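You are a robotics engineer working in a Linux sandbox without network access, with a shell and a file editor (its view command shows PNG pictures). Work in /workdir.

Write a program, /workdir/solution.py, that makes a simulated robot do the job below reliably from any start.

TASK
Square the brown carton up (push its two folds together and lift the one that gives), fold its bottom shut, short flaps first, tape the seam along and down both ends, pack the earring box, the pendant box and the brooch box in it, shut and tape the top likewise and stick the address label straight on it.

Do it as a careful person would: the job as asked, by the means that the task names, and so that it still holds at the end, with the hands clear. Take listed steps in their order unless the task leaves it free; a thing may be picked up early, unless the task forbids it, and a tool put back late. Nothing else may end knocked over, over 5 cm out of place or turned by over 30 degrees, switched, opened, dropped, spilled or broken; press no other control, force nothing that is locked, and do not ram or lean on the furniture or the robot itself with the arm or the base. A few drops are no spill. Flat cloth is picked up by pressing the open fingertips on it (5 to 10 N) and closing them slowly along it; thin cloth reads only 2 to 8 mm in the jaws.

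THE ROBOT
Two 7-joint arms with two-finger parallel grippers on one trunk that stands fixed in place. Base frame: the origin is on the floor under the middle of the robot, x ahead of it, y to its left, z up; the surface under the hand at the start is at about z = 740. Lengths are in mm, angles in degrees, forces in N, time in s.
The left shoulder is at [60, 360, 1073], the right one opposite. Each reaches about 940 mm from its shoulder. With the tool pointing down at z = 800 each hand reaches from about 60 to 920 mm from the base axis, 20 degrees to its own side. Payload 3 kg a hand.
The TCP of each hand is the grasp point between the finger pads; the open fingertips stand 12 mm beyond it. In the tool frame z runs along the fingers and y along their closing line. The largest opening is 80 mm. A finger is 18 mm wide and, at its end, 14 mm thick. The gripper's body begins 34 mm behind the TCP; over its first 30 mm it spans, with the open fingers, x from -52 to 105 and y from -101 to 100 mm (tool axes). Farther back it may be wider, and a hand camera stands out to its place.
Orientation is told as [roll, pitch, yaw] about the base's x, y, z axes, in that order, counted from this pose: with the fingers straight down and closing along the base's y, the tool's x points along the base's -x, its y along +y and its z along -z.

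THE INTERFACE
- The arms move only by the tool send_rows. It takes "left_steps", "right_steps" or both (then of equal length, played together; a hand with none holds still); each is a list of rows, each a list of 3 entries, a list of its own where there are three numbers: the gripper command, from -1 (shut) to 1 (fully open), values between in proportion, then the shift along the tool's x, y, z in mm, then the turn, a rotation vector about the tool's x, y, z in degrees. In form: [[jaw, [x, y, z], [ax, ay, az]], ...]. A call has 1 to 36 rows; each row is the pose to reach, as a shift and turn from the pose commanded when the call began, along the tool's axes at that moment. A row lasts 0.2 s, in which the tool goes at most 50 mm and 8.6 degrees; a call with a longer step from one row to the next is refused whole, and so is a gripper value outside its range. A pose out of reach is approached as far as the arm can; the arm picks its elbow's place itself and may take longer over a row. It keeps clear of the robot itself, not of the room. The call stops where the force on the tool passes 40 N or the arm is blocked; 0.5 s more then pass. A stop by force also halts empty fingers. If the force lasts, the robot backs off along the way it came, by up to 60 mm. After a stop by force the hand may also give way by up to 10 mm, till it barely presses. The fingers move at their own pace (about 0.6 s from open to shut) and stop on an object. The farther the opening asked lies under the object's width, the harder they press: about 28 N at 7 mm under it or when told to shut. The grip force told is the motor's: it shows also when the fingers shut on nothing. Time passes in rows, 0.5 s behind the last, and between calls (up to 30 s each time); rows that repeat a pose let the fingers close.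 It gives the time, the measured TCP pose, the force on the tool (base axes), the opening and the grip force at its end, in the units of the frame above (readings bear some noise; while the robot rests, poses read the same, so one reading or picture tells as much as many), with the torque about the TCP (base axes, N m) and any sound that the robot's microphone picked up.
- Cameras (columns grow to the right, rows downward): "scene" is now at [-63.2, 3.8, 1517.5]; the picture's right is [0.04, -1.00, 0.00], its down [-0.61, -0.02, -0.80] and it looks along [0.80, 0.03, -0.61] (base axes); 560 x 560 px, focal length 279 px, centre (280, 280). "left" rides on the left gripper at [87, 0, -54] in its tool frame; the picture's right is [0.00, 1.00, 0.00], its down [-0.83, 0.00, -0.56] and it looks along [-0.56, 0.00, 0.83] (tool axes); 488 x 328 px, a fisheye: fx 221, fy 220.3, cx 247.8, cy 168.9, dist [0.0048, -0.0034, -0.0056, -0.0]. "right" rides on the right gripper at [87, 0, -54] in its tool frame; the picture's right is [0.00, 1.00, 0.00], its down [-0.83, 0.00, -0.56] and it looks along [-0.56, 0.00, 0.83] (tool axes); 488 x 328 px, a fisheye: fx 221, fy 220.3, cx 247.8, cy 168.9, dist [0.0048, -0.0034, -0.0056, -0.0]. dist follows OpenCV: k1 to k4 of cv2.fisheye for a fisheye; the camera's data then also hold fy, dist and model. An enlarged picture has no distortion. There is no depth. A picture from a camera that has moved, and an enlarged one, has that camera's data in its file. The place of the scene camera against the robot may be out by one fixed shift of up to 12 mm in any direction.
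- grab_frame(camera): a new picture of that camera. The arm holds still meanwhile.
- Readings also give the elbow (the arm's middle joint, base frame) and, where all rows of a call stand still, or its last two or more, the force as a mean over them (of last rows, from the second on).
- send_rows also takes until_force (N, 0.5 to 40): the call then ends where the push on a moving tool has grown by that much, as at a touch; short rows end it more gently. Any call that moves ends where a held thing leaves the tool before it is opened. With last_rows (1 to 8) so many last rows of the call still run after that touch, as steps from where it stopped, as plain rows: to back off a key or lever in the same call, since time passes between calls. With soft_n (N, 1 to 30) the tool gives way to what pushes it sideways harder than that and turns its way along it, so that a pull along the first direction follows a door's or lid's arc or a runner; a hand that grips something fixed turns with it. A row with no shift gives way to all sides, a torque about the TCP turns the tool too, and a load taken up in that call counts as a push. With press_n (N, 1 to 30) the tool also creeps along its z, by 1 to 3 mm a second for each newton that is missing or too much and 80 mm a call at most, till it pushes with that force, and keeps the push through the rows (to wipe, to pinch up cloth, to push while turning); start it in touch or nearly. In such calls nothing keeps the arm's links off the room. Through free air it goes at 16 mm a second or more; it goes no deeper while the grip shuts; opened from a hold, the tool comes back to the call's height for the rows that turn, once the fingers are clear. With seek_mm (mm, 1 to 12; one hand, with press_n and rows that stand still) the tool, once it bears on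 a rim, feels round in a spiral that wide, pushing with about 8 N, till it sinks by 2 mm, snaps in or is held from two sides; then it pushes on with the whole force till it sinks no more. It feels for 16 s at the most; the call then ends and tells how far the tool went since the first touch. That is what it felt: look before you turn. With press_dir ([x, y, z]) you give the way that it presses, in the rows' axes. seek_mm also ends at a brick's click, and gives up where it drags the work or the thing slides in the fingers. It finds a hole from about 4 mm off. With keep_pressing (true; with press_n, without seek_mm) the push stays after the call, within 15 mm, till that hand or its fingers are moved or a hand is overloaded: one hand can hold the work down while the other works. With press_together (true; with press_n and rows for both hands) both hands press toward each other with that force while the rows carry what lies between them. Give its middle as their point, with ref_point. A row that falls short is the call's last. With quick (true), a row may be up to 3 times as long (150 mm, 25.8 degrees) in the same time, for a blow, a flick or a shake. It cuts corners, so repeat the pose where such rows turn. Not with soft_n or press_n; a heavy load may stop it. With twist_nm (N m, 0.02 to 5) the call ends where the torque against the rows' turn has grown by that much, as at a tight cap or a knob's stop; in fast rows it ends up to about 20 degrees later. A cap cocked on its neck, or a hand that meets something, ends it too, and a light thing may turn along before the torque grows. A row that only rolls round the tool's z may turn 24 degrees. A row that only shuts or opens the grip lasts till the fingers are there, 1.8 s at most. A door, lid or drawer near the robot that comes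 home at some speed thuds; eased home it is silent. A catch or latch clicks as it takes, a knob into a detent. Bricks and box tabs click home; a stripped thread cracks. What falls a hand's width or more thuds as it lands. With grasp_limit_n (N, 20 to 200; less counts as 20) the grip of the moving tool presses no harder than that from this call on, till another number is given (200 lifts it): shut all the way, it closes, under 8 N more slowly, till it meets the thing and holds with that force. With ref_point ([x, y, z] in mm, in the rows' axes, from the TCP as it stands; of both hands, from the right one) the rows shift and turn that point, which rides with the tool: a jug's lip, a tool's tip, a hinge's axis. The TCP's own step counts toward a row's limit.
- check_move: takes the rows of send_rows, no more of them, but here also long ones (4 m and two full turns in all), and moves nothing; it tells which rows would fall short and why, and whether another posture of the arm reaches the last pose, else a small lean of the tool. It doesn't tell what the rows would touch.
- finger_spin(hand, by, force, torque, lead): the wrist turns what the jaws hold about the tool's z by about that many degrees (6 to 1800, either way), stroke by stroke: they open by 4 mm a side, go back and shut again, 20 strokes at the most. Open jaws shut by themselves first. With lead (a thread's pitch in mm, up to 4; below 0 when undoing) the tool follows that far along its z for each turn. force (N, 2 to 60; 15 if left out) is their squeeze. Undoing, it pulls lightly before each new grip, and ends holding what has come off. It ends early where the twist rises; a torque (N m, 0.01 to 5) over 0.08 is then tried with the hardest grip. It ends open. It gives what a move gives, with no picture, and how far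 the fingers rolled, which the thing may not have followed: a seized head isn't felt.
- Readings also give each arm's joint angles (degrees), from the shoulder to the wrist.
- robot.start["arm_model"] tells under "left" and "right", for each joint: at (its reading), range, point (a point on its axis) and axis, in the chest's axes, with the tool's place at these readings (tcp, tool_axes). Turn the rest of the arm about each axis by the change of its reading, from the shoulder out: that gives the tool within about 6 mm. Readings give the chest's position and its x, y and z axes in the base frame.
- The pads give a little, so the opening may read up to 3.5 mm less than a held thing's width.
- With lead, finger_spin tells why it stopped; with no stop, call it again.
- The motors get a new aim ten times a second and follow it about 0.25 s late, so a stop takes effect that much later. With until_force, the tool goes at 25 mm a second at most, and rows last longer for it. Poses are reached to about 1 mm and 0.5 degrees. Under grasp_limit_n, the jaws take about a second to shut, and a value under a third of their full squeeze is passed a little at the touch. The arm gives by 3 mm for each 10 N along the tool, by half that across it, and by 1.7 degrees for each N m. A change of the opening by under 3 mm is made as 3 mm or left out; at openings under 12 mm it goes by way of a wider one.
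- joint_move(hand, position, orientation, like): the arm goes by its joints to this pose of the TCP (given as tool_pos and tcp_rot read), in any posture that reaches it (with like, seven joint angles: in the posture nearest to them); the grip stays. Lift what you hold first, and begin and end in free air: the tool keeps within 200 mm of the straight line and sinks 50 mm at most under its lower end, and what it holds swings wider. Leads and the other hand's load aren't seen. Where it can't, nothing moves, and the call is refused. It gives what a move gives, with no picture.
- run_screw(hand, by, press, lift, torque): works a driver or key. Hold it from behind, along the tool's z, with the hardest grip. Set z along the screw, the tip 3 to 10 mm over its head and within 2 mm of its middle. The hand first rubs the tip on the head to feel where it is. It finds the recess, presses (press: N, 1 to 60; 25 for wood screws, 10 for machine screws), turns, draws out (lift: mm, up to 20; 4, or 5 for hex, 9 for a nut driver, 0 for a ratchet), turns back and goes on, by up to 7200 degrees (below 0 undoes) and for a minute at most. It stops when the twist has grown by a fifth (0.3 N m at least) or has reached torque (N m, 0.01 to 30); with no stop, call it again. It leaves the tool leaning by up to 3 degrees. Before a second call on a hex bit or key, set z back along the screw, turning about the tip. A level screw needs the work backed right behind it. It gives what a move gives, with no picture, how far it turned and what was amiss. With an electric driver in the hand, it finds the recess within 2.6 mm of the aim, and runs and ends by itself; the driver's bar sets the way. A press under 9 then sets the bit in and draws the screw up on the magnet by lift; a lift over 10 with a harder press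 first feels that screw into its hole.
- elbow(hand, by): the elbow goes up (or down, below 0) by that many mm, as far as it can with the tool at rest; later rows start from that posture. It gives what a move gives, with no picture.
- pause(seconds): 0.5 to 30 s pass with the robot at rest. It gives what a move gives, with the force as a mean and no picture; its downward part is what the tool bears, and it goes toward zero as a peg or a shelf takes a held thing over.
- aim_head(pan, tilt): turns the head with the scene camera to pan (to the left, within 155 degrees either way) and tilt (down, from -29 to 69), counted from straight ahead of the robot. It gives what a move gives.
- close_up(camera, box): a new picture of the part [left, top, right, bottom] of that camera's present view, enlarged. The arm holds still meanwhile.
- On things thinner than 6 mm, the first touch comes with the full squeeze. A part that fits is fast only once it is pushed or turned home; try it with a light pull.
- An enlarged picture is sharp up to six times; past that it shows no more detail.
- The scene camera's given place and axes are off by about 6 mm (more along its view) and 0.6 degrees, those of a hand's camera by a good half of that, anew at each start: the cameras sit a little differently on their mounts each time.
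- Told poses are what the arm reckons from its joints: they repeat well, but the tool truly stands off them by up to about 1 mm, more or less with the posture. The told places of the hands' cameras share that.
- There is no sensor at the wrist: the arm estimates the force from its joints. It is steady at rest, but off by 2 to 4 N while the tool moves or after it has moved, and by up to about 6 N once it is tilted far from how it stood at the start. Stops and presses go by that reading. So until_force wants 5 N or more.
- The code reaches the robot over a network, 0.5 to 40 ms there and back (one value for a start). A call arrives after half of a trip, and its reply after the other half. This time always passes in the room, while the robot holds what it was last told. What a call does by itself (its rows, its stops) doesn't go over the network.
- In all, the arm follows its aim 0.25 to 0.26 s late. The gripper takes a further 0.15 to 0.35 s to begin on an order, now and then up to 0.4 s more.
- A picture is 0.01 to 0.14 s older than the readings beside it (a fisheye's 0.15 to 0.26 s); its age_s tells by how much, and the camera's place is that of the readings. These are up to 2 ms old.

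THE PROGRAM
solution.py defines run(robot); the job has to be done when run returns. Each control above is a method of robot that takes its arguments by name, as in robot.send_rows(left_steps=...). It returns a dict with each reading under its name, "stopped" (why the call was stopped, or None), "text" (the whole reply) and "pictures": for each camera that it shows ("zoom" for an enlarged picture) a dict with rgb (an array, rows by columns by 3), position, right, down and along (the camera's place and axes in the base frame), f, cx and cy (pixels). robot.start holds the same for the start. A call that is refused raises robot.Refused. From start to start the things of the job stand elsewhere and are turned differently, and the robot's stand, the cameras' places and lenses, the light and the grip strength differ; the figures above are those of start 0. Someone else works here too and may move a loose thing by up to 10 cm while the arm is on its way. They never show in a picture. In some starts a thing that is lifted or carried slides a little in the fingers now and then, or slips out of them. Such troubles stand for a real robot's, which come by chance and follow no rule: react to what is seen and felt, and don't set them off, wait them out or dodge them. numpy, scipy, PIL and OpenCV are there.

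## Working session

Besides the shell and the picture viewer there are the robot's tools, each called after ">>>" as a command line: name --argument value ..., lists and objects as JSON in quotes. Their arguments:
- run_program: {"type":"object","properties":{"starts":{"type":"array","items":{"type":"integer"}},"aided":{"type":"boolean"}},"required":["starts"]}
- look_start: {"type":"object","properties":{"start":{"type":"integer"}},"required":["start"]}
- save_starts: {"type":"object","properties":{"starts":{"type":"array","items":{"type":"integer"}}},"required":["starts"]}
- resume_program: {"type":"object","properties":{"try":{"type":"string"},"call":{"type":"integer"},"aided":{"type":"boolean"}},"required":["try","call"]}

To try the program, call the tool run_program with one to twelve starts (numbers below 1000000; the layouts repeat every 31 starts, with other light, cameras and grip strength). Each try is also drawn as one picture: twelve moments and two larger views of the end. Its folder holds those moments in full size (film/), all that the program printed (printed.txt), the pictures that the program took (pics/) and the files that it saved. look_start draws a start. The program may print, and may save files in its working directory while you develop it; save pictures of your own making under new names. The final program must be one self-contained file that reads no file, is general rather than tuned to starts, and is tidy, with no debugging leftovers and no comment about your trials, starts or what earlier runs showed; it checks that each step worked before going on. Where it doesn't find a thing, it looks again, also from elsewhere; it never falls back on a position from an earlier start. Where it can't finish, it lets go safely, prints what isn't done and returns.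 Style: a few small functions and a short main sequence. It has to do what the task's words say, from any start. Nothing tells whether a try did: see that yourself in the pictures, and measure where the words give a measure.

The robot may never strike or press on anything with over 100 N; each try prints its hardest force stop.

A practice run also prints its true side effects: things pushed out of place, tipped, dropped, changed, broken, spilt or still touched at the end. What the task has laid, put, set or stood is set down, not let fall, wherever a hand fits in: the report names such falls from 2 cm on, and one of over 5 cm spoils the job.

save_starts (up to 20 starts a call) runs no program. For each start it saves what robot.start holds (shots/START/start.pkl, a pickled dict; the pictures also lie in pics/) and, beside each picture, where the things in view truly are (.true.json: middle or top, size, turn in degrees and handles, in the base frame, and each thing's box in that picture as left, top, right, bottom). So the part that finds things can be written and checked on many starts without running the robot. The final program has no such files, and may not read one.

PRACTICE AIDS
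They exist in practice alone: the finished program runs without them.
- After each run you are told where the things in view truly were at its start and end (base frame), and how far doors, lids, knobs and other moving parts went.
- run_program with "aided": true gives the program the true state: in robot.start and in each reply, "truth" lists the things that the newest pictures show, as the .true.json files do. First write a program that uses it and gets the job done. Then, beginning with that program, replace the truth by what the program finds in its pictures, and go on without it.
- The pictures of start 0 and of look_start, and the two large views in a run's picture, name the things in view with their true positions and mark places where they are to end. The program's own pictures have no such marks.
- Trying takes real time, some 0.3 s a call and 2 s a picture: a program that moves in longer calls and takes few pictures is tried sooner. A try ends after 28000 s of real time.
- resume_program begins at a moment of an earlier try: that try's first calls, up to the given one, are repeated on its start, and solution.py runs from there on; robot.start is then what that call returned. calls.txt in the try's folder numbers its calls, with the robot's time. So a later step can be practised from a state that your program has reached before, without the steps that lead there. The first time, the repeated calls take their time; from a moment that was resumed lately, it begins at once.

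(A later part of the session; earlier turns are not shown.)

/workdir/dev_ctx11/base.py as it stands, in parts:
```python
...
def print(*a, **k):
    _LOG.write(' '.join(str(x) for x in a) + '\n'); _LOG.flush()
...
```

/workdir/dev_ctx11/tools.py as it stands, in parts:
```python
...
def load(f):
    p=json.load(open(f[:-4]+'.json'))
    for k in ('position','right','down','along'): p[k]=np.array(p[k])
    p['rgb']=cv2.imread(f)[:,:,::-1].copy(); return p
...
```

View /workdir/m.png

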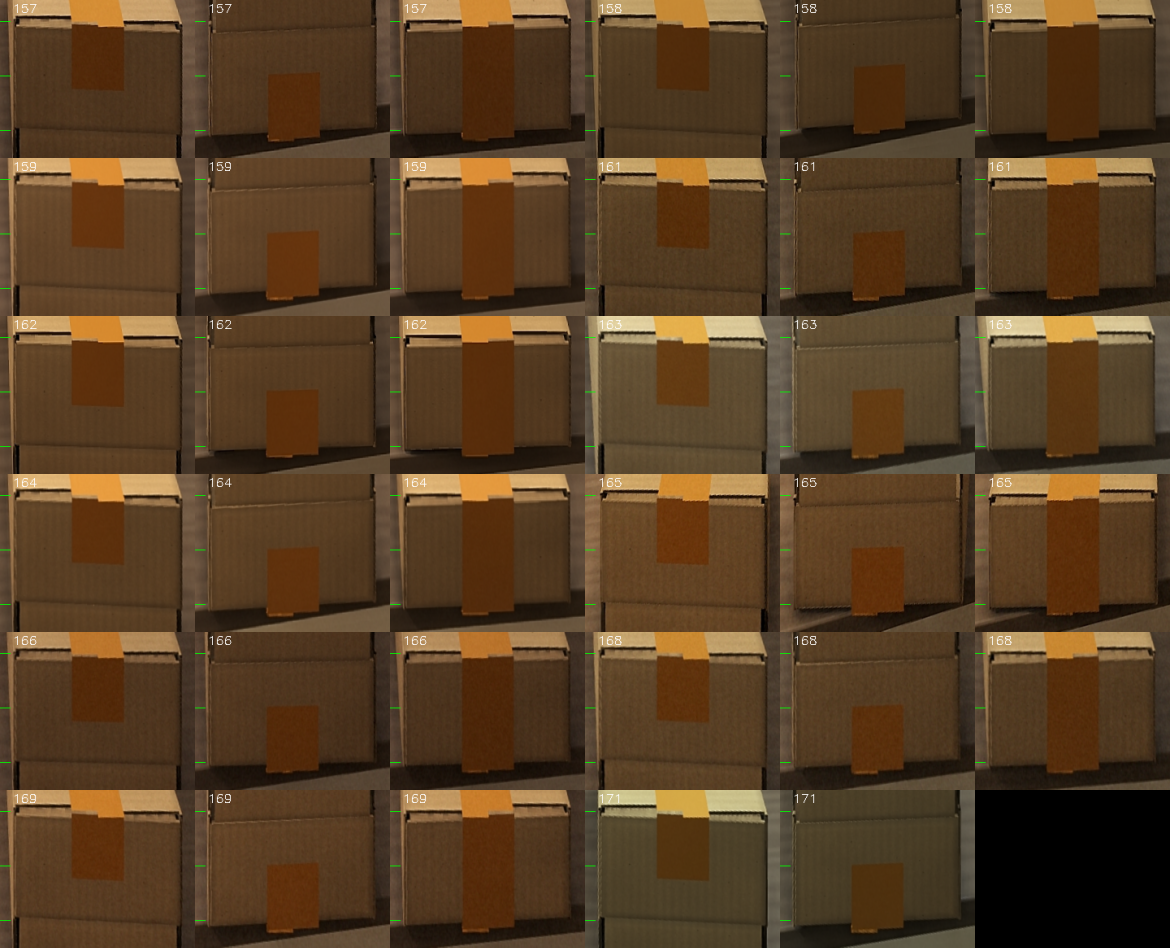

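```bash
cd /workdir; F='s/(add|red):[-0-9,/]* //g; s/; the commanded pose.*//'; grep -A9 "lower_in:7.*held thing" runs/061_start122/log.txt runs/079_start124/log.txt -h | grep -v -E "park|let_go|grip:|TROUBLE" | sed -E "$F" | cut -c1-200; cat dev/t5.py; python3 - <<'EOF'
import pickle,numpy as np
M=pickle.load(open('/workdir/shots/0/start.pkl','rb'))['arm_model']['left']
for k in M: print(k, np.round(M[k],2).tolist())
EOF
```

```text
#302 lower_in:7 lF[0 -1 0]w49 rF[0 -1 -1]w80 Bt=-44 Ft=-47 Lw=88 bro:672,-88,792/-91/90 ear:563,98,755/-15/180 pen:598,360,754/-90/0 bro:727,360,756/135/0 HEARD thud STOP stopped in row 14 (left hand)
   see #310 s standing [597 -88 -92 -45   2 -45   2] 0.74,0.82,0.83 err [ 1.9 -1.1 -0.5]
   see #311 s earring box [565  99  75] 0.55,0.89,0.50,0.41,0.55,0.49 err [ 2.4  0.6 -0.4]
--
#269 lower_in:7 lF[-1 -3 1]w43g0 rF[-2 0 -1]w80 Bt=-47 Ft=-46 Lw=87 bro:670,-88,792/-92/90 ear:584,-88,759/177/0 pen:584,-88,788/-93/0 bro:648,128,756/-175/0 HEARD thud STOP stopped in row 8 (left han
   see #277 s standing [595 -88 -93 -48   2 -44   1] 0.75,0.81,0.77 err [ 1.8 -2.8 -0.8]
   see #278 s brooch box [651 127   4] 0.92,0.71,0.92,0.74,0.75,0.50 err [ 3.2 -0.6 -0.5]
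exec(open('/workdir/dev/vt.py').read())
E0 = [304,360,309,259,367,222,261,262,309,309,359,295,363,369,316,352,220,361,211,405,322,305,220,316,365,415,310,304,316,420,315]
ims = []
def draw(im, blocks, col):
    for b in blocks:
        pts = np.array([b[3] + (np.array(s) * b[4]) @ b[:3] for s in product((-1, 1), repeat=3)])
        h = cv2.convexHull(np.c_[450 - pts[:, 1], 1000 - pts[:, 0]].astype(np.int32) // 2); cv2.polylines(im, [h], True, col, 1)
class A:
    K = set()
    def reaches(s, hand, way):
        A.K.add((hand, np.round([p.p for p in way]).tobytes(), way[0].R.round(2).tobytes())); return 'SEED' not in os.environ or all(np.linalg.norm(p.p - p.R[:, 2] * 210 - vec(60, SIDE[hand] * 360, 1073)) < 790 for p in way) and int(abs(way[0].R.sum()) * 7 + 3 * len(hand)) % 7
for s in map(int, sys.argv[1:]) if sys.argv[1:] else range(31):
    T = layout(s); t0 = time.time(); table = Table((582 if s in (1,10,12,15,23,25) else 530) + int(os.environ.get('SEED', 0)) % 5, E0[s])
    ci = T['brown carton inside']; flat = place(*(vec(*ci['top'][:2], 0) + heading(ci['yaw'] + 90) * 45)[:2], ci['yaw'])
    L = T['address label']; label = place(*L['centre'][:2], L['yaw'] + 90, 815)
    boxes = {n: vec(*T[n]['centre'][:2], T[n]['yaw'] + 90 * (n == 'pendant box')) for n in BOXES}
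    gy = [-562,-506,-555,-660,-520,-680,-643,-620,-550,-555,-467,-632,-505,-543,-605,-575,-700,-533,-690,-518,-600,-595,-675,-600,-530,-542,-548,-622,-545,-485,-578][s] + 16
    P = Places(table, Pose(vec(700, gy - 16, 769), DOWN, 0))
    fixed = np.vstack([feeder_shape(label), lying_shape(*flat.O[:2], bearing(flat.X))])
    zone = P.work_zone(flat); out = []
    im = np.zeros((260, 400, 3), np.uint8); draw(im, zone, (60, 60, 60)); draw(im, fixed, (200, 150, 50)); draw(im, region(table.front, 1100, -600, table.left), (255,255,255))
    rs = np.random.RandomState(int(os.environ.get('SEED', 0)) * 100 + s)
    def disturb(carton):
        if 'SEED' not in os.environ: return
        for _ in range(30):
            n = list(boxes)[rs.randint(len(boxes))]; at = boxes[n] + heading(rs.uniform(0, 360)) * rs.uniform(30, 100) + (0, 0, rs.uniform(-15, 15))
            obs = np.vstack([feeder_shape(label), carton, region(table.front + 390, 1200, -600, 600), region(0, 1200, table.left, 900), region(0, table.front, -600, 900)] + [box_shape(*o) for o in boxes.items() if o[0] != n])
            if gap(box_shape(n, at), obs) > 8: boxes[n] = at; return
    disturb(lying_shape(*flat.O[:2], bearing(flat.X)))
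    for n in boxes: draw(im, box_shape(n, boxes[n]), (255, 60, 60))
    def arrange(lay):
        for it in range(9):
            q = lay.plan(boxes)
            if not q: break
            f, n, g, to = q[0]; out.append('%s:%s%s%d' % (n[:3], 'PULL' * (f is pull_box), g.hand[0], g.tilt)); boxes[n] = to
        f = [lay.fault(n, boxes) for n in boxes]
        if any(f): out.append('LEFT%s' % f)
    arrange(Layout(A(), table, feeder_shape(label), lying_shape(*flat.O[:2], bearing(flat.X)), P.packing, zone, 'earring box'))
    for n in boxes: draw(im, box_shape(n, boxes[n]), (60, 255, 60))
    out.append('|'); arrange(Layout(A(), table, feeder_shape(label), lying_shape(*P.flat.O[:2], -90), P.packing, P.work_zone(P.flat), 'earring box'))
    for n in BOXES:
        if n[0] == 'e': disturb(standing_shape(RIM_UPRIGHT, *P.packing.O[:2], -90, 0, -46, 0, -46, 0))
        out.append('|'); lay = Layout(A(), table, feeder_shape(label), standing_shape(RIM_UPRIGHT, *P.packing.O[:2], -90, 0, -46, 0, -46, 0), P.packing, P.packing_zone(), n); arrange(lay)
        if lay.fault(n, boxes): out.append('FAIL')
        del boxes[n]
    cv2.putText(im, str(s), (360, 20), 0, .6, (255, 255, 255)); ims.append(im)
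    print(s, int(P.flat.O[1]), *out, '%.0fs' % (time.time() - t0), len(A.K), flush=True); A.K.clear()
sheet(ims, 3, 400) if len(ims) < 10 else sheet(ims, 5, 240)
at [10.27, -10.19, 6.19, 139.21, 1.4, 50.91, 15.47]
range [[-164.0, 164.0], [-99.0, 99.0], [-164.0, 164.0], [6.0, 174.0], [-164.0, 164.0], [-33.0, 179.0], [-209.0, 119.0]]
point [[60.0, 360.0, 0.0], [60.0, 360.0, 0.0], [5.0, 370.0, 311.0], [82.8, 346.8, 325.5], [419.7, 251.5, 147.6], [419.7, 251.5, 147.6], [504.6, 228.0, 40.6]]
axis [[0.0, 0.0, -1.0], [0.18, 0.98, 0.0], [0.17, -0.03, -0.98], [0.28, 0.96, 0.02], [-0.75, 0.21, 0.63], [0.27, 0.96, 0.0], [-0.0, 0.0, 1.0]]Traceback (most recent call last):
  File "<stdin>", line 3, in <module>
    return _wrapfunc(a, 'round', decimals=decimals, out=out)
    return _wrapit(obj, method, *args, **kwds)
    result = getattr(arr, method)(*args, **kwds)
numpy._core._exceptions._UFuncOutputCastingError: Cannot cast ufunc 'multiply' output from dtype('float64') to dtype('bool') with casting rule 'same_kind'
```

```bash
cd /workdir && ls && wc -l dev/p*.py && cat dev/p0_core.py
```

```text
all.png
brief.py
cl.sh
dev
dev_ctx10
dev_ctx11
dev_ctx12
dev_ctx5
dev_ctx6
dev_ctx9
final.sh
jumps.py
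last.sh
log.txt
m.png
m1.png
mk.sh
mont.py
mp.sh
pics
prof.py
runs
shots
solution.py
start0
summ.py
t5_1.txt
t5_2.txt
t5_3.txt
tp.py
z.sh
  229 dev/p0_core.py
  448 dev/p1_see.py
  341 dev/p2_do.py
  224 dev/p3_box.py
  226 dev/p4_job.py
 1468 total
import re
from collections import namedtuple
from contextlib import suppress
from functools import partial
from itertools import islice, permutations, product

import cv2
import numpy as np
from scipy.optimize import least_squares
from scipy.spatial.transform import Rotation

LEFT, RIGHT = 'left', 'right'
SIDE = {LEFT: 1, RIGHT: -1}
EX, EY, UP = np.eye(3)
DOWN = np.diag([-1., 1., -1.])      # tool axes at roll, pitch, yaw = 0
EASY_JOINTS = [0, 0, 0, 130, 0, 50, 0]
TABLE = 740.

# The carton, by its inner faces, on which its creases lie.
CARD, HALF_LENGTH, HALF_WIDTH, HALF_HEIGHT, FLAP, SLOT = 3.5, 110., 75., 50.7, 76.4, 2.75
RIM_BOTTOM_UP, RIM_UPRIGHT = 917., 843.3    # height of the upper long creases
LABEL, FEEDER_TOP = (114, 76, .4), 815.
PACKING_TILT = 23
GUN_TILT = 17       # the hand's camera then backs the handle's end, so that the gun cannot sag in the fingers
BOXES = {'earring box': (52, 52, 30), 'pendant box': (85, 52, 28), 'brooch box': (56, 45, 32)}

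Pose = namedtuple('Pose', 'p R jaw')        # TCP, tool axes, opening in mm
Place = namedtuple('Place', 'O X Y')        # a point and two level axes
Table = namedtuple('Table', 'front left')   # the x and the y of two edges
Grip = namedtuple('Grip', 'hand quarter tilt depth')     # a way to hold a box
Move = namedtuple('Move', 'act name grip to')            # of a box
Match = namedtuple('Match', 'samples pixels normals weight met lit')


class Failed(Exception):
    """A step did not work and could not be made good."""


class Stopped(Failed):
    """A move or a grip went wrong; the step may be tried again."""


def check(condition, trouble):
    if not condition:
        raise Stopped(trouble)


# ---------------------------------------------------------------- geometry

def vec(*v):
    return np.array(v, float)


def sin(deg):
    return np.sin(np.radians(deg))


def cos(deg):
    return np.cos(np.radians(deg))


def unit(v):
    return np.asarray(v, float) / np.linalg.norm(v)


def heading(deg):
    return vec(cos(deg), sin(deg), 0)


def bearing(v):
    return np.degrees(np.arctan2(v[1], v[0]))


def wrap(deg, period=360):
    return (deg + period / 2) % period - period / 2


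def turn(axis, deg):
    return Rotation.from_rotvec(unit(axis) * deg, degrees=True).as_matrix()


def place(x, y, yaw, z=TABLE):
    return Place(vec(x, y, z), heading(yaw), heading(yaw + 90))


def axes(fingers, camera):
    """Tool axes with the fingers along one way and the camera on the side of the other."""
    z = unit(fingers)
    x = unit(camera - (camera @ z) * z)
    return np.column_stack([x, np.cross(z, x), z])


def leaning(towards, deg):
    """The way of fingers that point down and by deg towards a level direction."""
    return towards * sin(deg) - UP * cos(deg)


def shifted(pose, by):
    return pose._replace(p=pose.p + by)


def swing_and_twist(hand, R):
    """Lean of the tool and bearing of its camera, counted the way round that the wrist can go."""
    axis = np.cross(-UP, R[:, 2])
    swing = axis / (np.linalg.norm(axis) + 1e-9) * np.degrees(np.arccos(np.clip(-R[2, 2], -1, 1)))
    twist = bearing(Rotation.from_rotvec(-swing, degrees=True).apply(R[:, 0]))
    return np.r_[swing, SIDE[hand] * ((SIDE[hand] * twist + 60) % 360 - 60)]


def between(hand, a, b, k):
    s = swing_and_twist(hand, a.R) * (1 - k) + swing_and_twist(hand, b.R) * k
    R = Rotation.from_rotvec(s[:3], degrees=True).as_matrix() @ axes(-UP, heading(s[3]))
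    return Pose(a.p + (b.p - a.p) * k, R, a.jaw + (b.jaw - a.jaw) * k)


# -------------------------------------------------------------------- arms

class Arms:
    """Moves the hands through poses given in the base frame."""

    def __init__(self, robot):
        self.robot = robot
        self.now = dict(robot.start)
        self.aim = {hand: self.measured(hand, self.width(hand)) for hand in SIDE}
        self.holding = dict.fromkeys(SIDE, False)
        self.source = {}        # where a hand took the thing that it carries
        self.asked = {}

    def measured(self, hand, jaw):
        R = Rotation.from_euler('xyz', self.now[hand + '_tcp_rot'], degrees=True).as_matrix() @ DOWN
        return Pose(vec(*self.now[hand + '_tool_pos']), R, jaw)

    def width(self, hand):
        return self.now[hand + '_grip_width']

    def force(self, hand):
        return vec(*self.now[hand + '_contact_force'])

    def rows(self, hand, poses):
        p0, R0, _ = self.aim[hand]
        return [[float(np.clip(jaw / 40 - 1, -1, 1)), (R0.T @ (p - p0)).tolist(),
                 Rotation.from_matrix(R0.T @ R).as_rotvec(degrees=True).tolist()] for p, R, jaw in poses]

    def sample(self, ways, speed, spin):
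        """Cuts the hands' ways into rows that pass their waypoints together."""
        last, paths = dict(self.aim), {hand: [] for hand in ways}
        for i in range(max(map(len, ways.values()))):
            goal = {hand: way[min(i, len(way) - 1)] for hand, way in ways.items()}
            need = max(max(np.linalg.norm(goal[h].p - last[h].p) / speed,
                           np.linalg.norm(swing_and_twist(h, goal[h].R) - swing_and_twist(h, last[h].R)) / spin,
                           abs(goal[h].jaw - last[h].jaw) / 25) for h in ways)
            n = max(1, int(np.ceil(need - 1e-6)))
            for hand in ways:
                paths[hand] += [between(hand, last[hand], goal[hand], k / n) for k in range(1, n + 1)]
            last = goal
        return paths

    def send(self, paths, **options):
        """Makes one call; returns why it fell short, or None."""
        try:
            reply = self.robot.send_rows(**{h + '_steps': self.rows(h, path) for h, path in paths.items()}, **options)
        except self.robot.Refused as refusal:
            reply = {**self.robot.pause(seconds=.5), 'stopped': str(refusal)}
        self.now.update(reply)
        return reply['stopped'] or next((line for line in reply['text'].split('\n') if 'out of reach' in line), None)

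    def attempt(self, ways, speed=35, spin=6, **options):
        """Takes each hand through its poses (mm and degrees a row); returns why it stopped, or None."""
        ways = {hand: [way] if isinstance(way, Pose) else list(way) for hand, way in ways.items()}
        paths = self.sample(ways, speed, spin)
        while any(paths.values()):
            part = {hand: path[:36] for hand, path in paths.items()}
            stopped = self.send(part, **options)
            for hand, path in part.items():
                self.aim[hand] = self.measured(hand, path[-1].jaw) if stopped else path[-1]
            done = 36
            if stopped:
                # Card that slides out from between parted fingers was never held: go on.
                parted = re.search(r'row (\d+) \((left|right) hand\): the held thing left', stopped)
                if not parted or self.holding[parted[2]]:
                    return stopped
                done = int(parted[1]) - 1
            paths = {hand: path[done:] for hand, path in paths.items()}
        return None

    def move(self, ways, speed=35, spin=6, **options):
        stopped = self.attempt(ways, speed, spin, **options)
        if stopped:
            raise Stopped('a move was stopped: ' + stopped)

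    def shift(self, hand, by, speed=20):
        self.move({hand: shifted(self.aim[hand], by)}, speed)

    def grip(self, hand, jaw):
        """Sets the opening and returns what it reads then."""
        self.aim[hand] = self.aim[hand]._replace(jaw=jaw)
        self.holding[hand] = False
        self.source.pop(hand, None)
        self.attempt({hand: [self.aim[hand]] * 4})
        self.holding[hand] = self.now[hand + '_gripper_force'] > 3
        return self.width(hand)

    def route(self, hand, goal, height):
        """Up to a height, across, and down to the goal."""
        return [shifted(pose, UP * max(0, height - pose.p[2])) for pose in (self.aim[hand], goal)] + [goal]

    def travel(self, goals, height):
        self.move({hand: self.route(hand, goal, height) for hand, goal in goals.items()})

    def reaches(self, hand, way):
        """Whether the parked hand can go this way."""
        key = hand, np.round([np.vstack([pose.p, pose.R * 100]) for pose in way]).tobytes()
        if key not in self.asked:
            path = self.sample({hand: way}, 70, 16)[hand]
            rows = self.rows(hand, path[::-int(np.ceil(len(path) / 36))][::-1])
            self.asked[key] = 'every row is in reach' in self.robot.check_move(**{hand + '_steps': rows})['text']
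        return self.asked[key]

    def park(self, *hands):
        """Clear of the work and of the head's view of it, with the elbows up."""
        goals = {hand: Pose(vec(480, SIDE[hand] * 500, 1040), DOWN, 80) for hand in hands or SIDE}
        stopped = self.attempt({hand: self.route(hand, goal, 1000) for hand, goal in goals.items()})
        check(not stopped or 'out of reach' in stopped, f'a move was stopped: {stopped}')
        for hand, goal in goals.items():
            twisted = np.abs(np.subtract(self.now[hand + '_joint angles'], EASY_JOINTS)).max() > 45
            if twisted or np.linalg.norm(self.measured(hand, 80).p - goal.p) > 2.5:
                self.now.update(self.robot.joint_move(hand=hand, position=goal.p.tolist(),
                                                      orientation=[0, 0, 0], like=EASY_JOINTS))
                self.aim[hand] = self.measured(hand, 80) if self.now['stopped'] else goal
```

```bash
cd /workdir && cat dev/p3_box.py && cat dev/p4_job.py
```

```text
# ------------------------------------------------------------------- boxes

CUBE_EDGES = np.array([p for p in product(np.linspace(-1, 1, 7), repeat=3) if np.sort(np.abs(p))[1] == 1])
CARRIES = [Grip(hand, quarter, tilt, 6 - tilt / 8) for hand, tilt, quarter in product(SIDE, (0, 25, 45), range(4))]
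PULLS = (0, 10), (2, 10), (0, 42), (1, 35), (3, 35)     # the camera's quarter and the fingers' tilt


def box_shape(name, at):
    return box_form(name)(*at)


def feeder_shape(label):
    return np.vstack([cuboid_shape(size, FEEDER_TOP, *(label.O + label.X * behind)[:2], bearing(label.X))
                      for size, behind in (((122, 120, 75), 26), ((114, 76, 20), 0))])


def region(x0, x1, y0, y1, top=TABLE + 30):
    return cuboid_shape((x1 - x0, y1 - y0, 300), top, (x0 + x1) / 2, (y0 + y1) / 2, 0)


def gap(one, other):
    """The least distance between two shapes up to 20 mm, below 0 where they overlap."""
    other = other[(distance(other, one[:, 3]).T < np.linalg.norm(one[:, 4], axis=1) + 20).any(axis=1)]
    return min(distance(a, (CUBE_EDGES * b[:, None, 4] @ b[:, :3] + b[:, None, 3]).reshape(-1, 3)).min(initial=20)
               for a, b in ((one, other), (other, one)))


def on_box(name, at, grip, slack=22, up=0):
    """The hand's pose at a box, its fingers slack mm wider than the box."""
    size, camera = BOXES[name], heading(at[2] + 90 * grip.quarter)
    return Pose(vec(*at[:2], TABLE + size[2] + up - grip.depth),
                axes(leaning(camera, grip.tilt), camera), size[1 - grip.quarter % 2] + slack)


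def within_reach(hand, pose):
    wrist = pose.p - pose.R[:, 2] * 210 - vec(60, SIDE[hand] * 360, 1073)
    twist = SIDE[hand] * (swing_and_twist(hand, pose.R)[3] - bearing(wrist))
    return np.linalg.norm(wrist) < 785 and -15 < twist < 280


def pulling(name, at, grip, up):
    """Shut fingers that lean away from their shoulder, their tips up mm over the box's lid."""
    away = bearing(at[:2] - (60, SIDE[grip.hand] * 360))
    R = axes(leaning(heading(away), grip.tilt), heading(away + 90 * grip.quarter))
    lowest = vec(-9, -13.5, -12) * np.sign(R[2].round(2))
    return Pose(vec(*at[:2], TABLE + BOXES[name][2] + up) - heading(away) * 12 - R @ lowest, R, 0)


class Places:
    """Where the carton is worked on: far enough onto the table not to tip, and within both hands' reach."""

    def __init__(self, table, gun):
        x, further = table.front + 100, table.front - 530
        y = max(-180 + .8 * further, gun.O[1] + max(0, -110 * gun.X[1]) + 390)
        self.flat = place(x - 10, y, -90)
        self.across = place(x + 10, y, -90, RIM_BOTTOM_UP)
        self.ahead = partial(place, x, y, -4 - further / 6)
        self.packing = place(x - 38, -98 + 1.4 * further, -90, RIM_UPRIGHT)

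    def packing_zone(self):
        x, y, _ = self.packing.O
        return region(0, x + 85, y - 145, y + 115)

    def work_zone(self, flat):
        """What has to be free of boxes: the way of the flat carton, the work places and the left hand's room."""
        x, y, _ = self.flat.O
        ways = [lying_shape(at, flat.O[1] + (y - flat.O[1]) * k, bearing(flat.X) * (1 - k) - 90 * k)
                for at, k in ((flat.O[0], 0), (x, 0), (x, .5))]
        lean = self.ahead().Y[0]
        return np.vstack([*ways, region(0, x + 145, -600, y + 125), region(0, x + 110 + 180 * lean, y, y + 200),
                          region(0, x + 60, y, y + 250), region(0, self.packing.O[0] + 145, y, self.packing.O[1] + 145)])


class Layout:
    """Plans how to get the boxes out of a zone and to where they can be picked up for packing."""

    def __init__(self, arms, table, feeder, carton, packing, zone, first):
        self.arms, self.table, self.zone, self.first = arms, table, zone, first
        fixed = [feeder, region(table.front + 400, 1200, -600, 600, 1000)]
        self.now = np.vstack([*fixed, carton])
        self.later = np.vstack([*fixed, standing_shape(RIM_UPRIGHT, *packing.O[:2], -90, 0, -46, 0, -46, 0)])

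    def possible(self, name, at, grips, obstacles):
        """Those of the grips that the box fits into, that touch nothing else and that the arm can reach."""
        for grip in grips:
            pose, lifted = on_box(name, at, grip), on_box(name, at, grip, up=50)
            if pose.jaw <= 80 and within_reach(grip.hand, pose):
                shapes = [hand_shape(pose), hand_shape(lifted), moved(box_shape(name, at), np.eye(3), UP * 50)]
                if gap(np.vstack(shapes), obstacles) > 6 and self.arms.reaches(grip.hand, [shifted(pose, UP * 100), pose]):
                    yield grip

    def at_packing(self, name, boxes):
        """What will stand about when it is this box's turn to be packed."""
        order = list(BOXES)
        return np.vstack([self.later] + [box_shape(other, boxes[other]) for other in order[order.index(name) + 1:]
                                         if other in boxes])

    def packing_grips(self, name, boxes):
        grips = [Grip(LEFT, quarter, PACKING_TILT, 4 * (name != next(iter(BOXES)))) for quarter in (0, 2, 1, 3)]
        return self.possible(name, boxes[name], grips, self.at_packing(name, boxes))

    def fault(self, name, boxes):
        """0 for a box that is ready to be packed, 1 if it can be readied in its turn, 2 if not, 3 in the zone.

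        3 more if it has to be moved now and no grip can get at it.
        """
        at = boxes[name]
        if gap(box_shape(name, at), self.zone) < 0:
            fault = 3
        elif any(self.packing_grips(name, boxes)):
            return 0
        elif name != self.first and any(self.possible(name, at, CARRIES, self.at_packing(name, boxes))):
            return 1
        else:
            fault = 2
        return fault + 3 * (not any(self.carrying_grips(name, boxes)))

    def faults(self, boxes):
        return sum(self.fault(name, boxes) for name in boxes)

    def obstacles(self, name, boxes):
        return np.vstack([self.now] + [box_shape(*other) for other in boxes.items() if other[0] != name])

    def spots(self, name, boxes):
        """Free places and turns for a box, those with room about them and far to the left first."""
        front, left = self.table
        taken = np.vstack([self.obstacles(name, boxes), self.zone, region(0, 1200, left, 900), region(0, front, -600, 900)])
        grid = np.array([(x, y, TABLE + 15) for x in range(front + 40, 830, 10) for y in range(left - 40, -60, -10)])
        room = distance(taken, grid).min(axis=1)
        for n in np.argsort(-np.minimum(room, 42) - grid[:, 1] / 20 + grid[:, 0] / 200):
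            turned = (vec(*grid[n, :2], yaw) for yaw in (0, 90, 180, 270, 45, 135, 225, 315) if room[n] > 32)
            yield from (at for at in turned if gap(box_shape(name, at), taken) > 10)

    def carrying_grips(self, name, boxes):
        return self.possible(name, boxes[name], CARRIES, self.obstacles(name, boxes))

    def carries(self, boxes, perfect):
        """Each box, grip and new place that lessen the faults, or leave none that the box has a part in."""
        faults = self.faults(boxes)
        for name in boxes:
            grips = list(self.carrying_grips(name, boxes))
            without = self.faults({other: at for other, at in boxes.items() if other != name})
            for to in self.spots(name, boxes) if grips and without < faults else ():
                for grip in self.possible(name, to, grips, self.obstacles(name, boxes)):
                    if self.faults({**boxes, name: to}) > (without if perfect else faults - 1):
                        break
                    yield Move(carry_box, name, grip, to), [on_box(name, at, grip, up=up)
                                                            for at in (boxes[name], to) for up in (80, 0, 80)]

    def pulls(self, boxes, names, most):
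        """Each way to press on one of the named boxes and slide it that leaves at most so many faults, the best first."""
        found = []
        for far, name, way in product((70, 35), names, (150, 180, 120, 210, 90, 240)):
            path, obstacles = boxes[name] + np.linspace(0, far, 5)[:, None] * heading(way), self.obstacles(name, boxes)
            if (path[-1][0] > self.table.front + 50 and path[-1][1] < self.table.left - 50
                    and gap(np.vstack([box_shape(name, at) for at in path[1:]]), obstacles) > 2):
                faults = self.faults({**boxes, name: path[-1]})
                for (quarter, tilt), hand in product(PULLS if faults <= most else (), SIDE):
                    grip = Grip(hand, quarter, tilt, 0)
                    hands = [pulling(name, at, grip, 0) for at in path]
                    if within_reach(hand, hands[0]) and gap(np.vstack([*map(hand_shape, hands)]), obstacles) > 5:
                        found.append((faults, Move(pull_box, name, grip, path[-1]), [shifted(hands[0], UP * 80), *hands]))
        yield from (pull[1:] for pull in sorted(found, key=lambda pull: pull[0]))

    def next_move(self, boxes):
        """The best move that the arm can make, or None."""
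        faults, walled_in = self.faults(boxes), [name for name, at in boxes.items() if self.fault(name, {name: at}) > 3]
        for kind in (self.pulls(boxes, walled_in, faults + 1), self.carries(boxes, True), self.carries(boxes, False),
                     self.pulls(boxes, boxes, faults - 1)) if faults else ():
            for move, way in islice(kind, 25):
                if self.arms.reaches(move.grip.hand, way):
                    return move
        return None

    def plan(self, boxes):
        """The moves that leave the fewest faults, over all orders of taking the boxes."""
        plans = [(self.faults(boxes), [])]
        for order in permutations(boxes):
            state, moves = {name: boxes[name] for name in order}, []
            while len(moves) < 8 and (move := self.next_move(state)):
                state[move.name] = move.to
                moves.append(move)
            if not self.faults(state):
                return moves
            plans.append((self.faults(state), moves))
        return min(plans, key=lambda plan: (plan[0], len(plan[1])))[1]


def take_box(arms, eyes, name, at, grip):
    """Looks again from just above the box, takes it and lifts it off the table."""
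    arms.travel({grip.hand: on_box(name, at, grip, up=60)}, 980)
    at = eyes.box_below(grip.hand, name, at)
    pose = on_box(name, at, grip)
    take(arms, grip.hand, pose, pose.jaw - 24.5, pose.jaw - 23)


def carry_box(arms, eyes, name, at, grip, to):
    take_box(arms, eyes, name, at, grip)
    put_down(arms, grip.hand, on_box(name, to, grip), 870)


def pull_box(arms, eyes, name, at, grip, to):
    """Slides a box that no grip can get at along the table, under the fingertips."""
    arms.travel({grip.hand: pulling(name, at, grip, 50)}, 980)
    eyes.box_below(grip.hand, name, at)
    arms.move({grip.hand: pulling(name, at, grip, 12)}, 15)
    arms.move({grip.hand: pulling(name, at, grip, -3)}, 3)
    arms.move({grip.hand: [pulling(name, to, grip, -3), pulling(name, to, grip, 40)]}, 8)


def lower_in(arms, carton, name, grip):
    """Stacks the held box in the middle of the carton, clear of the short flaps' sweep. The seam lies across."""
    floor = TABLE + CARD + sum(BOXES[other][2] for other in list(BOXES)[:list(BOXES).index(name)])
    at = vec(*(carton.O - carton.Y * 10)[:2], bearing(-carton.Y) - 90 * grip.quarter)

    def hand(bottom, slack=-2.5):
        return on_box(name, at, grip, slack, bottom - TABLE)
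    arms.move({LEFT: arms.route(LEFT, hand(RIM_UPRIGHT + 40), RIM_UPRIGHT + 125)}, 25)
    arms.move({LEFT: hand(floor + 25)}, 10, until_force=12)
    arms.attempt({LEFT: hand(floor + 1.5)}, 4, until_force=10)
    arms.grip(LEFT, hand(floor, 14).jaw)
    arms.move({LEFT: hand(RIM_UPRIGHT + 60, 14)}, 12)


# --------------------------------------------------------------------- job

def near(carton, goal, mm, degrees):
    return np.linalg.norm(carton.O - goal.O) < mm and abs(wrap(bearing(carton.X) - bearing(goal.X), 180)) < degrees


class Job:
    """The steps. Each begins and ends with the hands parked and the carton just seen."""

    def __init__(self, robot):
        self.arms = Arms(robot)
        self.eyes = Eyes(self.arms)
        self.carton = place(700, -200, -90)     # the middle of the first search
        self.angles = [2]                       # of its walls while it lies, then of its upper flaps
        self.places = None
        self.boxes = dict.fromkeys(BOXES, vec(0, 0, 0))     # those still on the table
        self.gun_home = None        # where the tape gun is to be put back
        self.gun_drawn = 0          # by how much it was drawn into reach

    def do(self, step):
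        """Tries a step until its checks hold."""
        for tries in range(6):
            try:
                if tries:
                    self.let_go()
                    self.look()
                return step()
            except (Stopped, self.arms.robot.Refused) as trouble:
                reason = trouble
        raise Failed(reason)

    def let_go(self):
        """Backs both hands off, puts what they carry back where it was and parks them."""
        arms = self.arms
        for hand in SIDE:
            if hand not in arms.source or arms.now[hand + '_gripper_force'] < 3 or arms.width(hand) < 10:
                arms.grip(hand, arms.width(hand) + 12)
            arms.attempt({hand: shifted(arms.aim[hand], -arms.aim[hand].R[:, 2] * 50)}, 8)
        for hand, pose in list(arms.source.items()):
            put_down(arms, hand, pose, 1000)
        arms.park()

    def look(self, carton=None, angles=None):
        """Parks the hands and finds the carton, which is expected as given or as last seen."""
        self.arms.park()
        carton = carton or self.carton
        find = self.eyes.lying if carton.O[2] == TABLE else self.eyes.standing
        self.carton, self.angles = find(carton, self.angles if angles is None else angles)

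    def look_round(self):
        self.look()
        check(self.eyes.calibrate(self.carton), 'the cameras do not agree')
        self.eyes.find_table()
        self.eyes.label()
        self.places = Places(self.eyes.table, self.eyes.gun())
        self.look()

    def arrange_boxes(self, zone):
        """Moves boxes until none is in the zone and each can be picked up for packing."""
        for _ in range(12):
            for name, at in self.eyes.boxes(self.boxes).items():
                off = at - self.boxes[name]
                if np.hypot(*off[:2]) > 4 or abs(wrap(off[2], 90)) > 5:     # less is noise, which must not change the plan
                    self.boxes[name] = at
            layout = Layout(self.arms, self.eyes.table, self.eyes.feeder, carton_shape(self.carton, self.angles),
                            self.places.packing, zone, next(iter(self.boxes)))
            moves = layout.plan(self.boxes)
            if not moves:
                return layout
            act, name, grip, to = moves[0]
            act(self.arms, self.eyes, name, self.boxes[name], grip, to)
            self.boxes[name] = to
            self.look()
        raise Stopped('the boxes do not come out of the way')

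    def make_room(self):
        self.arrange_boxes(self.places.work_zone(self.carton if self.carton.O[2] == TABLE else self.places.flat))

    def bring_near(self):
        """One hand fetches the flat carton, two set it straight."""
        goal = self.places.flat
        for spots, mm, degrees in (({RIGHT: 75}, 25, 90), ({LEFT: -75, RIGHT: 190}, 8, 3)):
            if not near(self.carton, goal, mm, degrees):
                self.make_room()
                drag_flat(self.arms, self.carton, goal, spots)
                self.look(goal)
            check(near(self.carton, goal, mm + 5, degrees + 1), 'the flat carton does not follow the fingers')

    def open_up(self):
        self.make_room()
        if self.angles[0] < 15:
            raise_fold(self.arms, self.carton)
            self.look()
        check(self.angles[0] > 15, 'the fold does not rise')

    def square_up(self):
        if self.angles[0] < 58:
            break_creases(self.arms, self.carton, self.angles[0])
            self.look()
        check(self.angles[0] > 58, 'the walls spring back')

    def stand(self):
        self.make_room()
        stand_up(self.arms, self.carton, self.angles[0], self.places.across.O[:2])
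        self.look(self.places.across, [0] * 4)

    def shut_short_flaps(self):
        fold_short_flaps(self.arms, self.carton)
        self.look(None, [self.angles[0], 88, self.angles[2], 88])
        check(min(self.angles[1::2]) > 78, 'the short flaps spring back')

    def turn_to(self, goal):
        swivel(self.arms, self.carton, self.angles, goal)
        self.look(goal, [np.mean(self.angles[::2]), np.mean(self.angles[1::2])] * 2)
        check(near(self.carton, goal, 20, 6), 'the carton does not turn')

    def turn_seam_ahead(self):
        self.turn_to(self.places.ahead(self.carton.O[2]))

    def shut_long_flaps(self):
        fold_long_flaps(self.arms, self.carton, max(0, -min(self.angles[::2])))
        self.look(None, [42, 90, 42, 90])
        check(min(self.angles[::2]) > 33, 'the long flaps spring back')

    def take_gun(self):
        gun = self.eyes.gun()
        if not within_reach(RIGHT, on_gun(gun)):
            slide_gun(self.arms, gun, 45)
            self.gun_drawn += 45
            gun = self.eyes.gun()
        self.gun_home = self.gun_home or on_gun(gun)
        take(self.arms, RIGHT, on_gun(gun), 0, 22, -gun.X * 10)     # one finger ends against the roll and braces the gun

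    def lay_gun_down(self):
        self.arms.move({RIGHT: self.gun_home._replace(p=vec(620, self.gun_home.p[1], 1000), jaw=0)}, 25)
        put_down(self.arms, RIGHT, self.gun_home, 0)
        self.gun_home = None
        self.arms.park()

    def tape(self):
        if not self.eyes.taped(self.carton):
            self.take_gun()
            self.carton, self.angles = self.eyes.standing(self.carton, self.angles)
            hold_long_flaps(self.arms, self.carton)
            bring_gun(self.arms, self.carton)
            tape_seam(self.arms, self.carton)
            self.lay_gun_down()
            check(self.eyes.taped(self.carton), 'the tape does not run along the seam and down the end')
        self.look(None, [])

    def put_gun_back(self):
        if self.gun_home:       # it has slipped out of the fingers on its way there
            self.take_gun()
            self.lay_gun_down()
        if self.gun_drawn:
            slide_gun(self.arms, self.eyes.gun(), -self.gun_drawn)
            self.arms.park()

    def turn_upright(self):
        self.make_room()
        flip(self.arms, self.carton)
        self.look(self.carton._replace(O=vec(*self.carton.O[:2], RIM_UPRIGHT)), [0] * 4)

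    def open_wide(self):
        spread_long_flaps(self.arms, self.carton)
        self.look(None, [-46, 0, -46, 0])
        check(max(self.angles[::2]) < -35, 'the long flaps spring back')

    def turn_for_packing(self):
        self.make_room()
        self.turn_to(self.places.packing)

    def pack(self, name):
        if not near(self.carton, self.places.packing, 20, 6):
            self.turn_for_packing()
        grip = next(self.arrange_boxes(self.places.packing_zone()).packing_grips(name, self.boxes), None)
        if not grip:
            self.turn_seam_ahead()
            raise Stopped(f'the {name} cannot be got at')
        take_box(self.arms, self.eyes, name, self.boxes[name], grip)
        self.arms.shift(LEFT, UP * 190, 25)
        self.carton, self.angles = self.eyes.standing(self.carton, self.angles)
        lower_in(self.arms, self.carton, name, grip)
        del self.boxes[name]
        self.look()

    def put_label_on(self):
        if not self.eyes.label_on(self.carton):
            take_label(self.arms, self.eyes.label())
            lay_label(self.arms, self.carton)
            self.look()
            check(self.eyes.label_on(self.carton), 'the label is not on the carton')

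    def press_label(self):
        label = self.eyes.label_on(self.carton)
        check(label, 'the label is not on the carton')
        dab_label(self.arms, label)
        self.look()
        label = self.eyes.label_on(self.carton)
        if not (label and near(label, self.carton, 60, 5)):
            raise Failed('the label does not lie straight on the carton')


def run(robot):
    job = Job(robot)
    shut = [job.shut_short_flaps, job.turn_seam_ahead, job.shut_long_flaps]
    stages = {'square the carton up': [job.look_round, job.bring_near, job.open_up, job.square_up, job.stand],
              'fold the bottom shut': shut,
              'tape the bottom': [job.tape],
              'pack the boxes': [job.turn_upright, job.open_wide, *(partial(job.pack, name) for name in BOXES)],
              'fold the top shut': shut,
              'tape the top': [job.tape],
              'stick the label on': [job.put_label_on, job.press_label],
              'put the tape gun back': [job.put_gun_back]}
    for n, steps in enumerate(stages.values()):
        try:
            for step in steps:
                job.do(step)
        except (Failed, robot.Refused) as trouble:
            print(f'Stopped because {trouble}. Not done:', ', '.join(list(stages)[n:]))
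            with suppress(Failed, robot.Refused):
                job.let_go()
            return
    print('The carton is packed, taped and labelled.')
```

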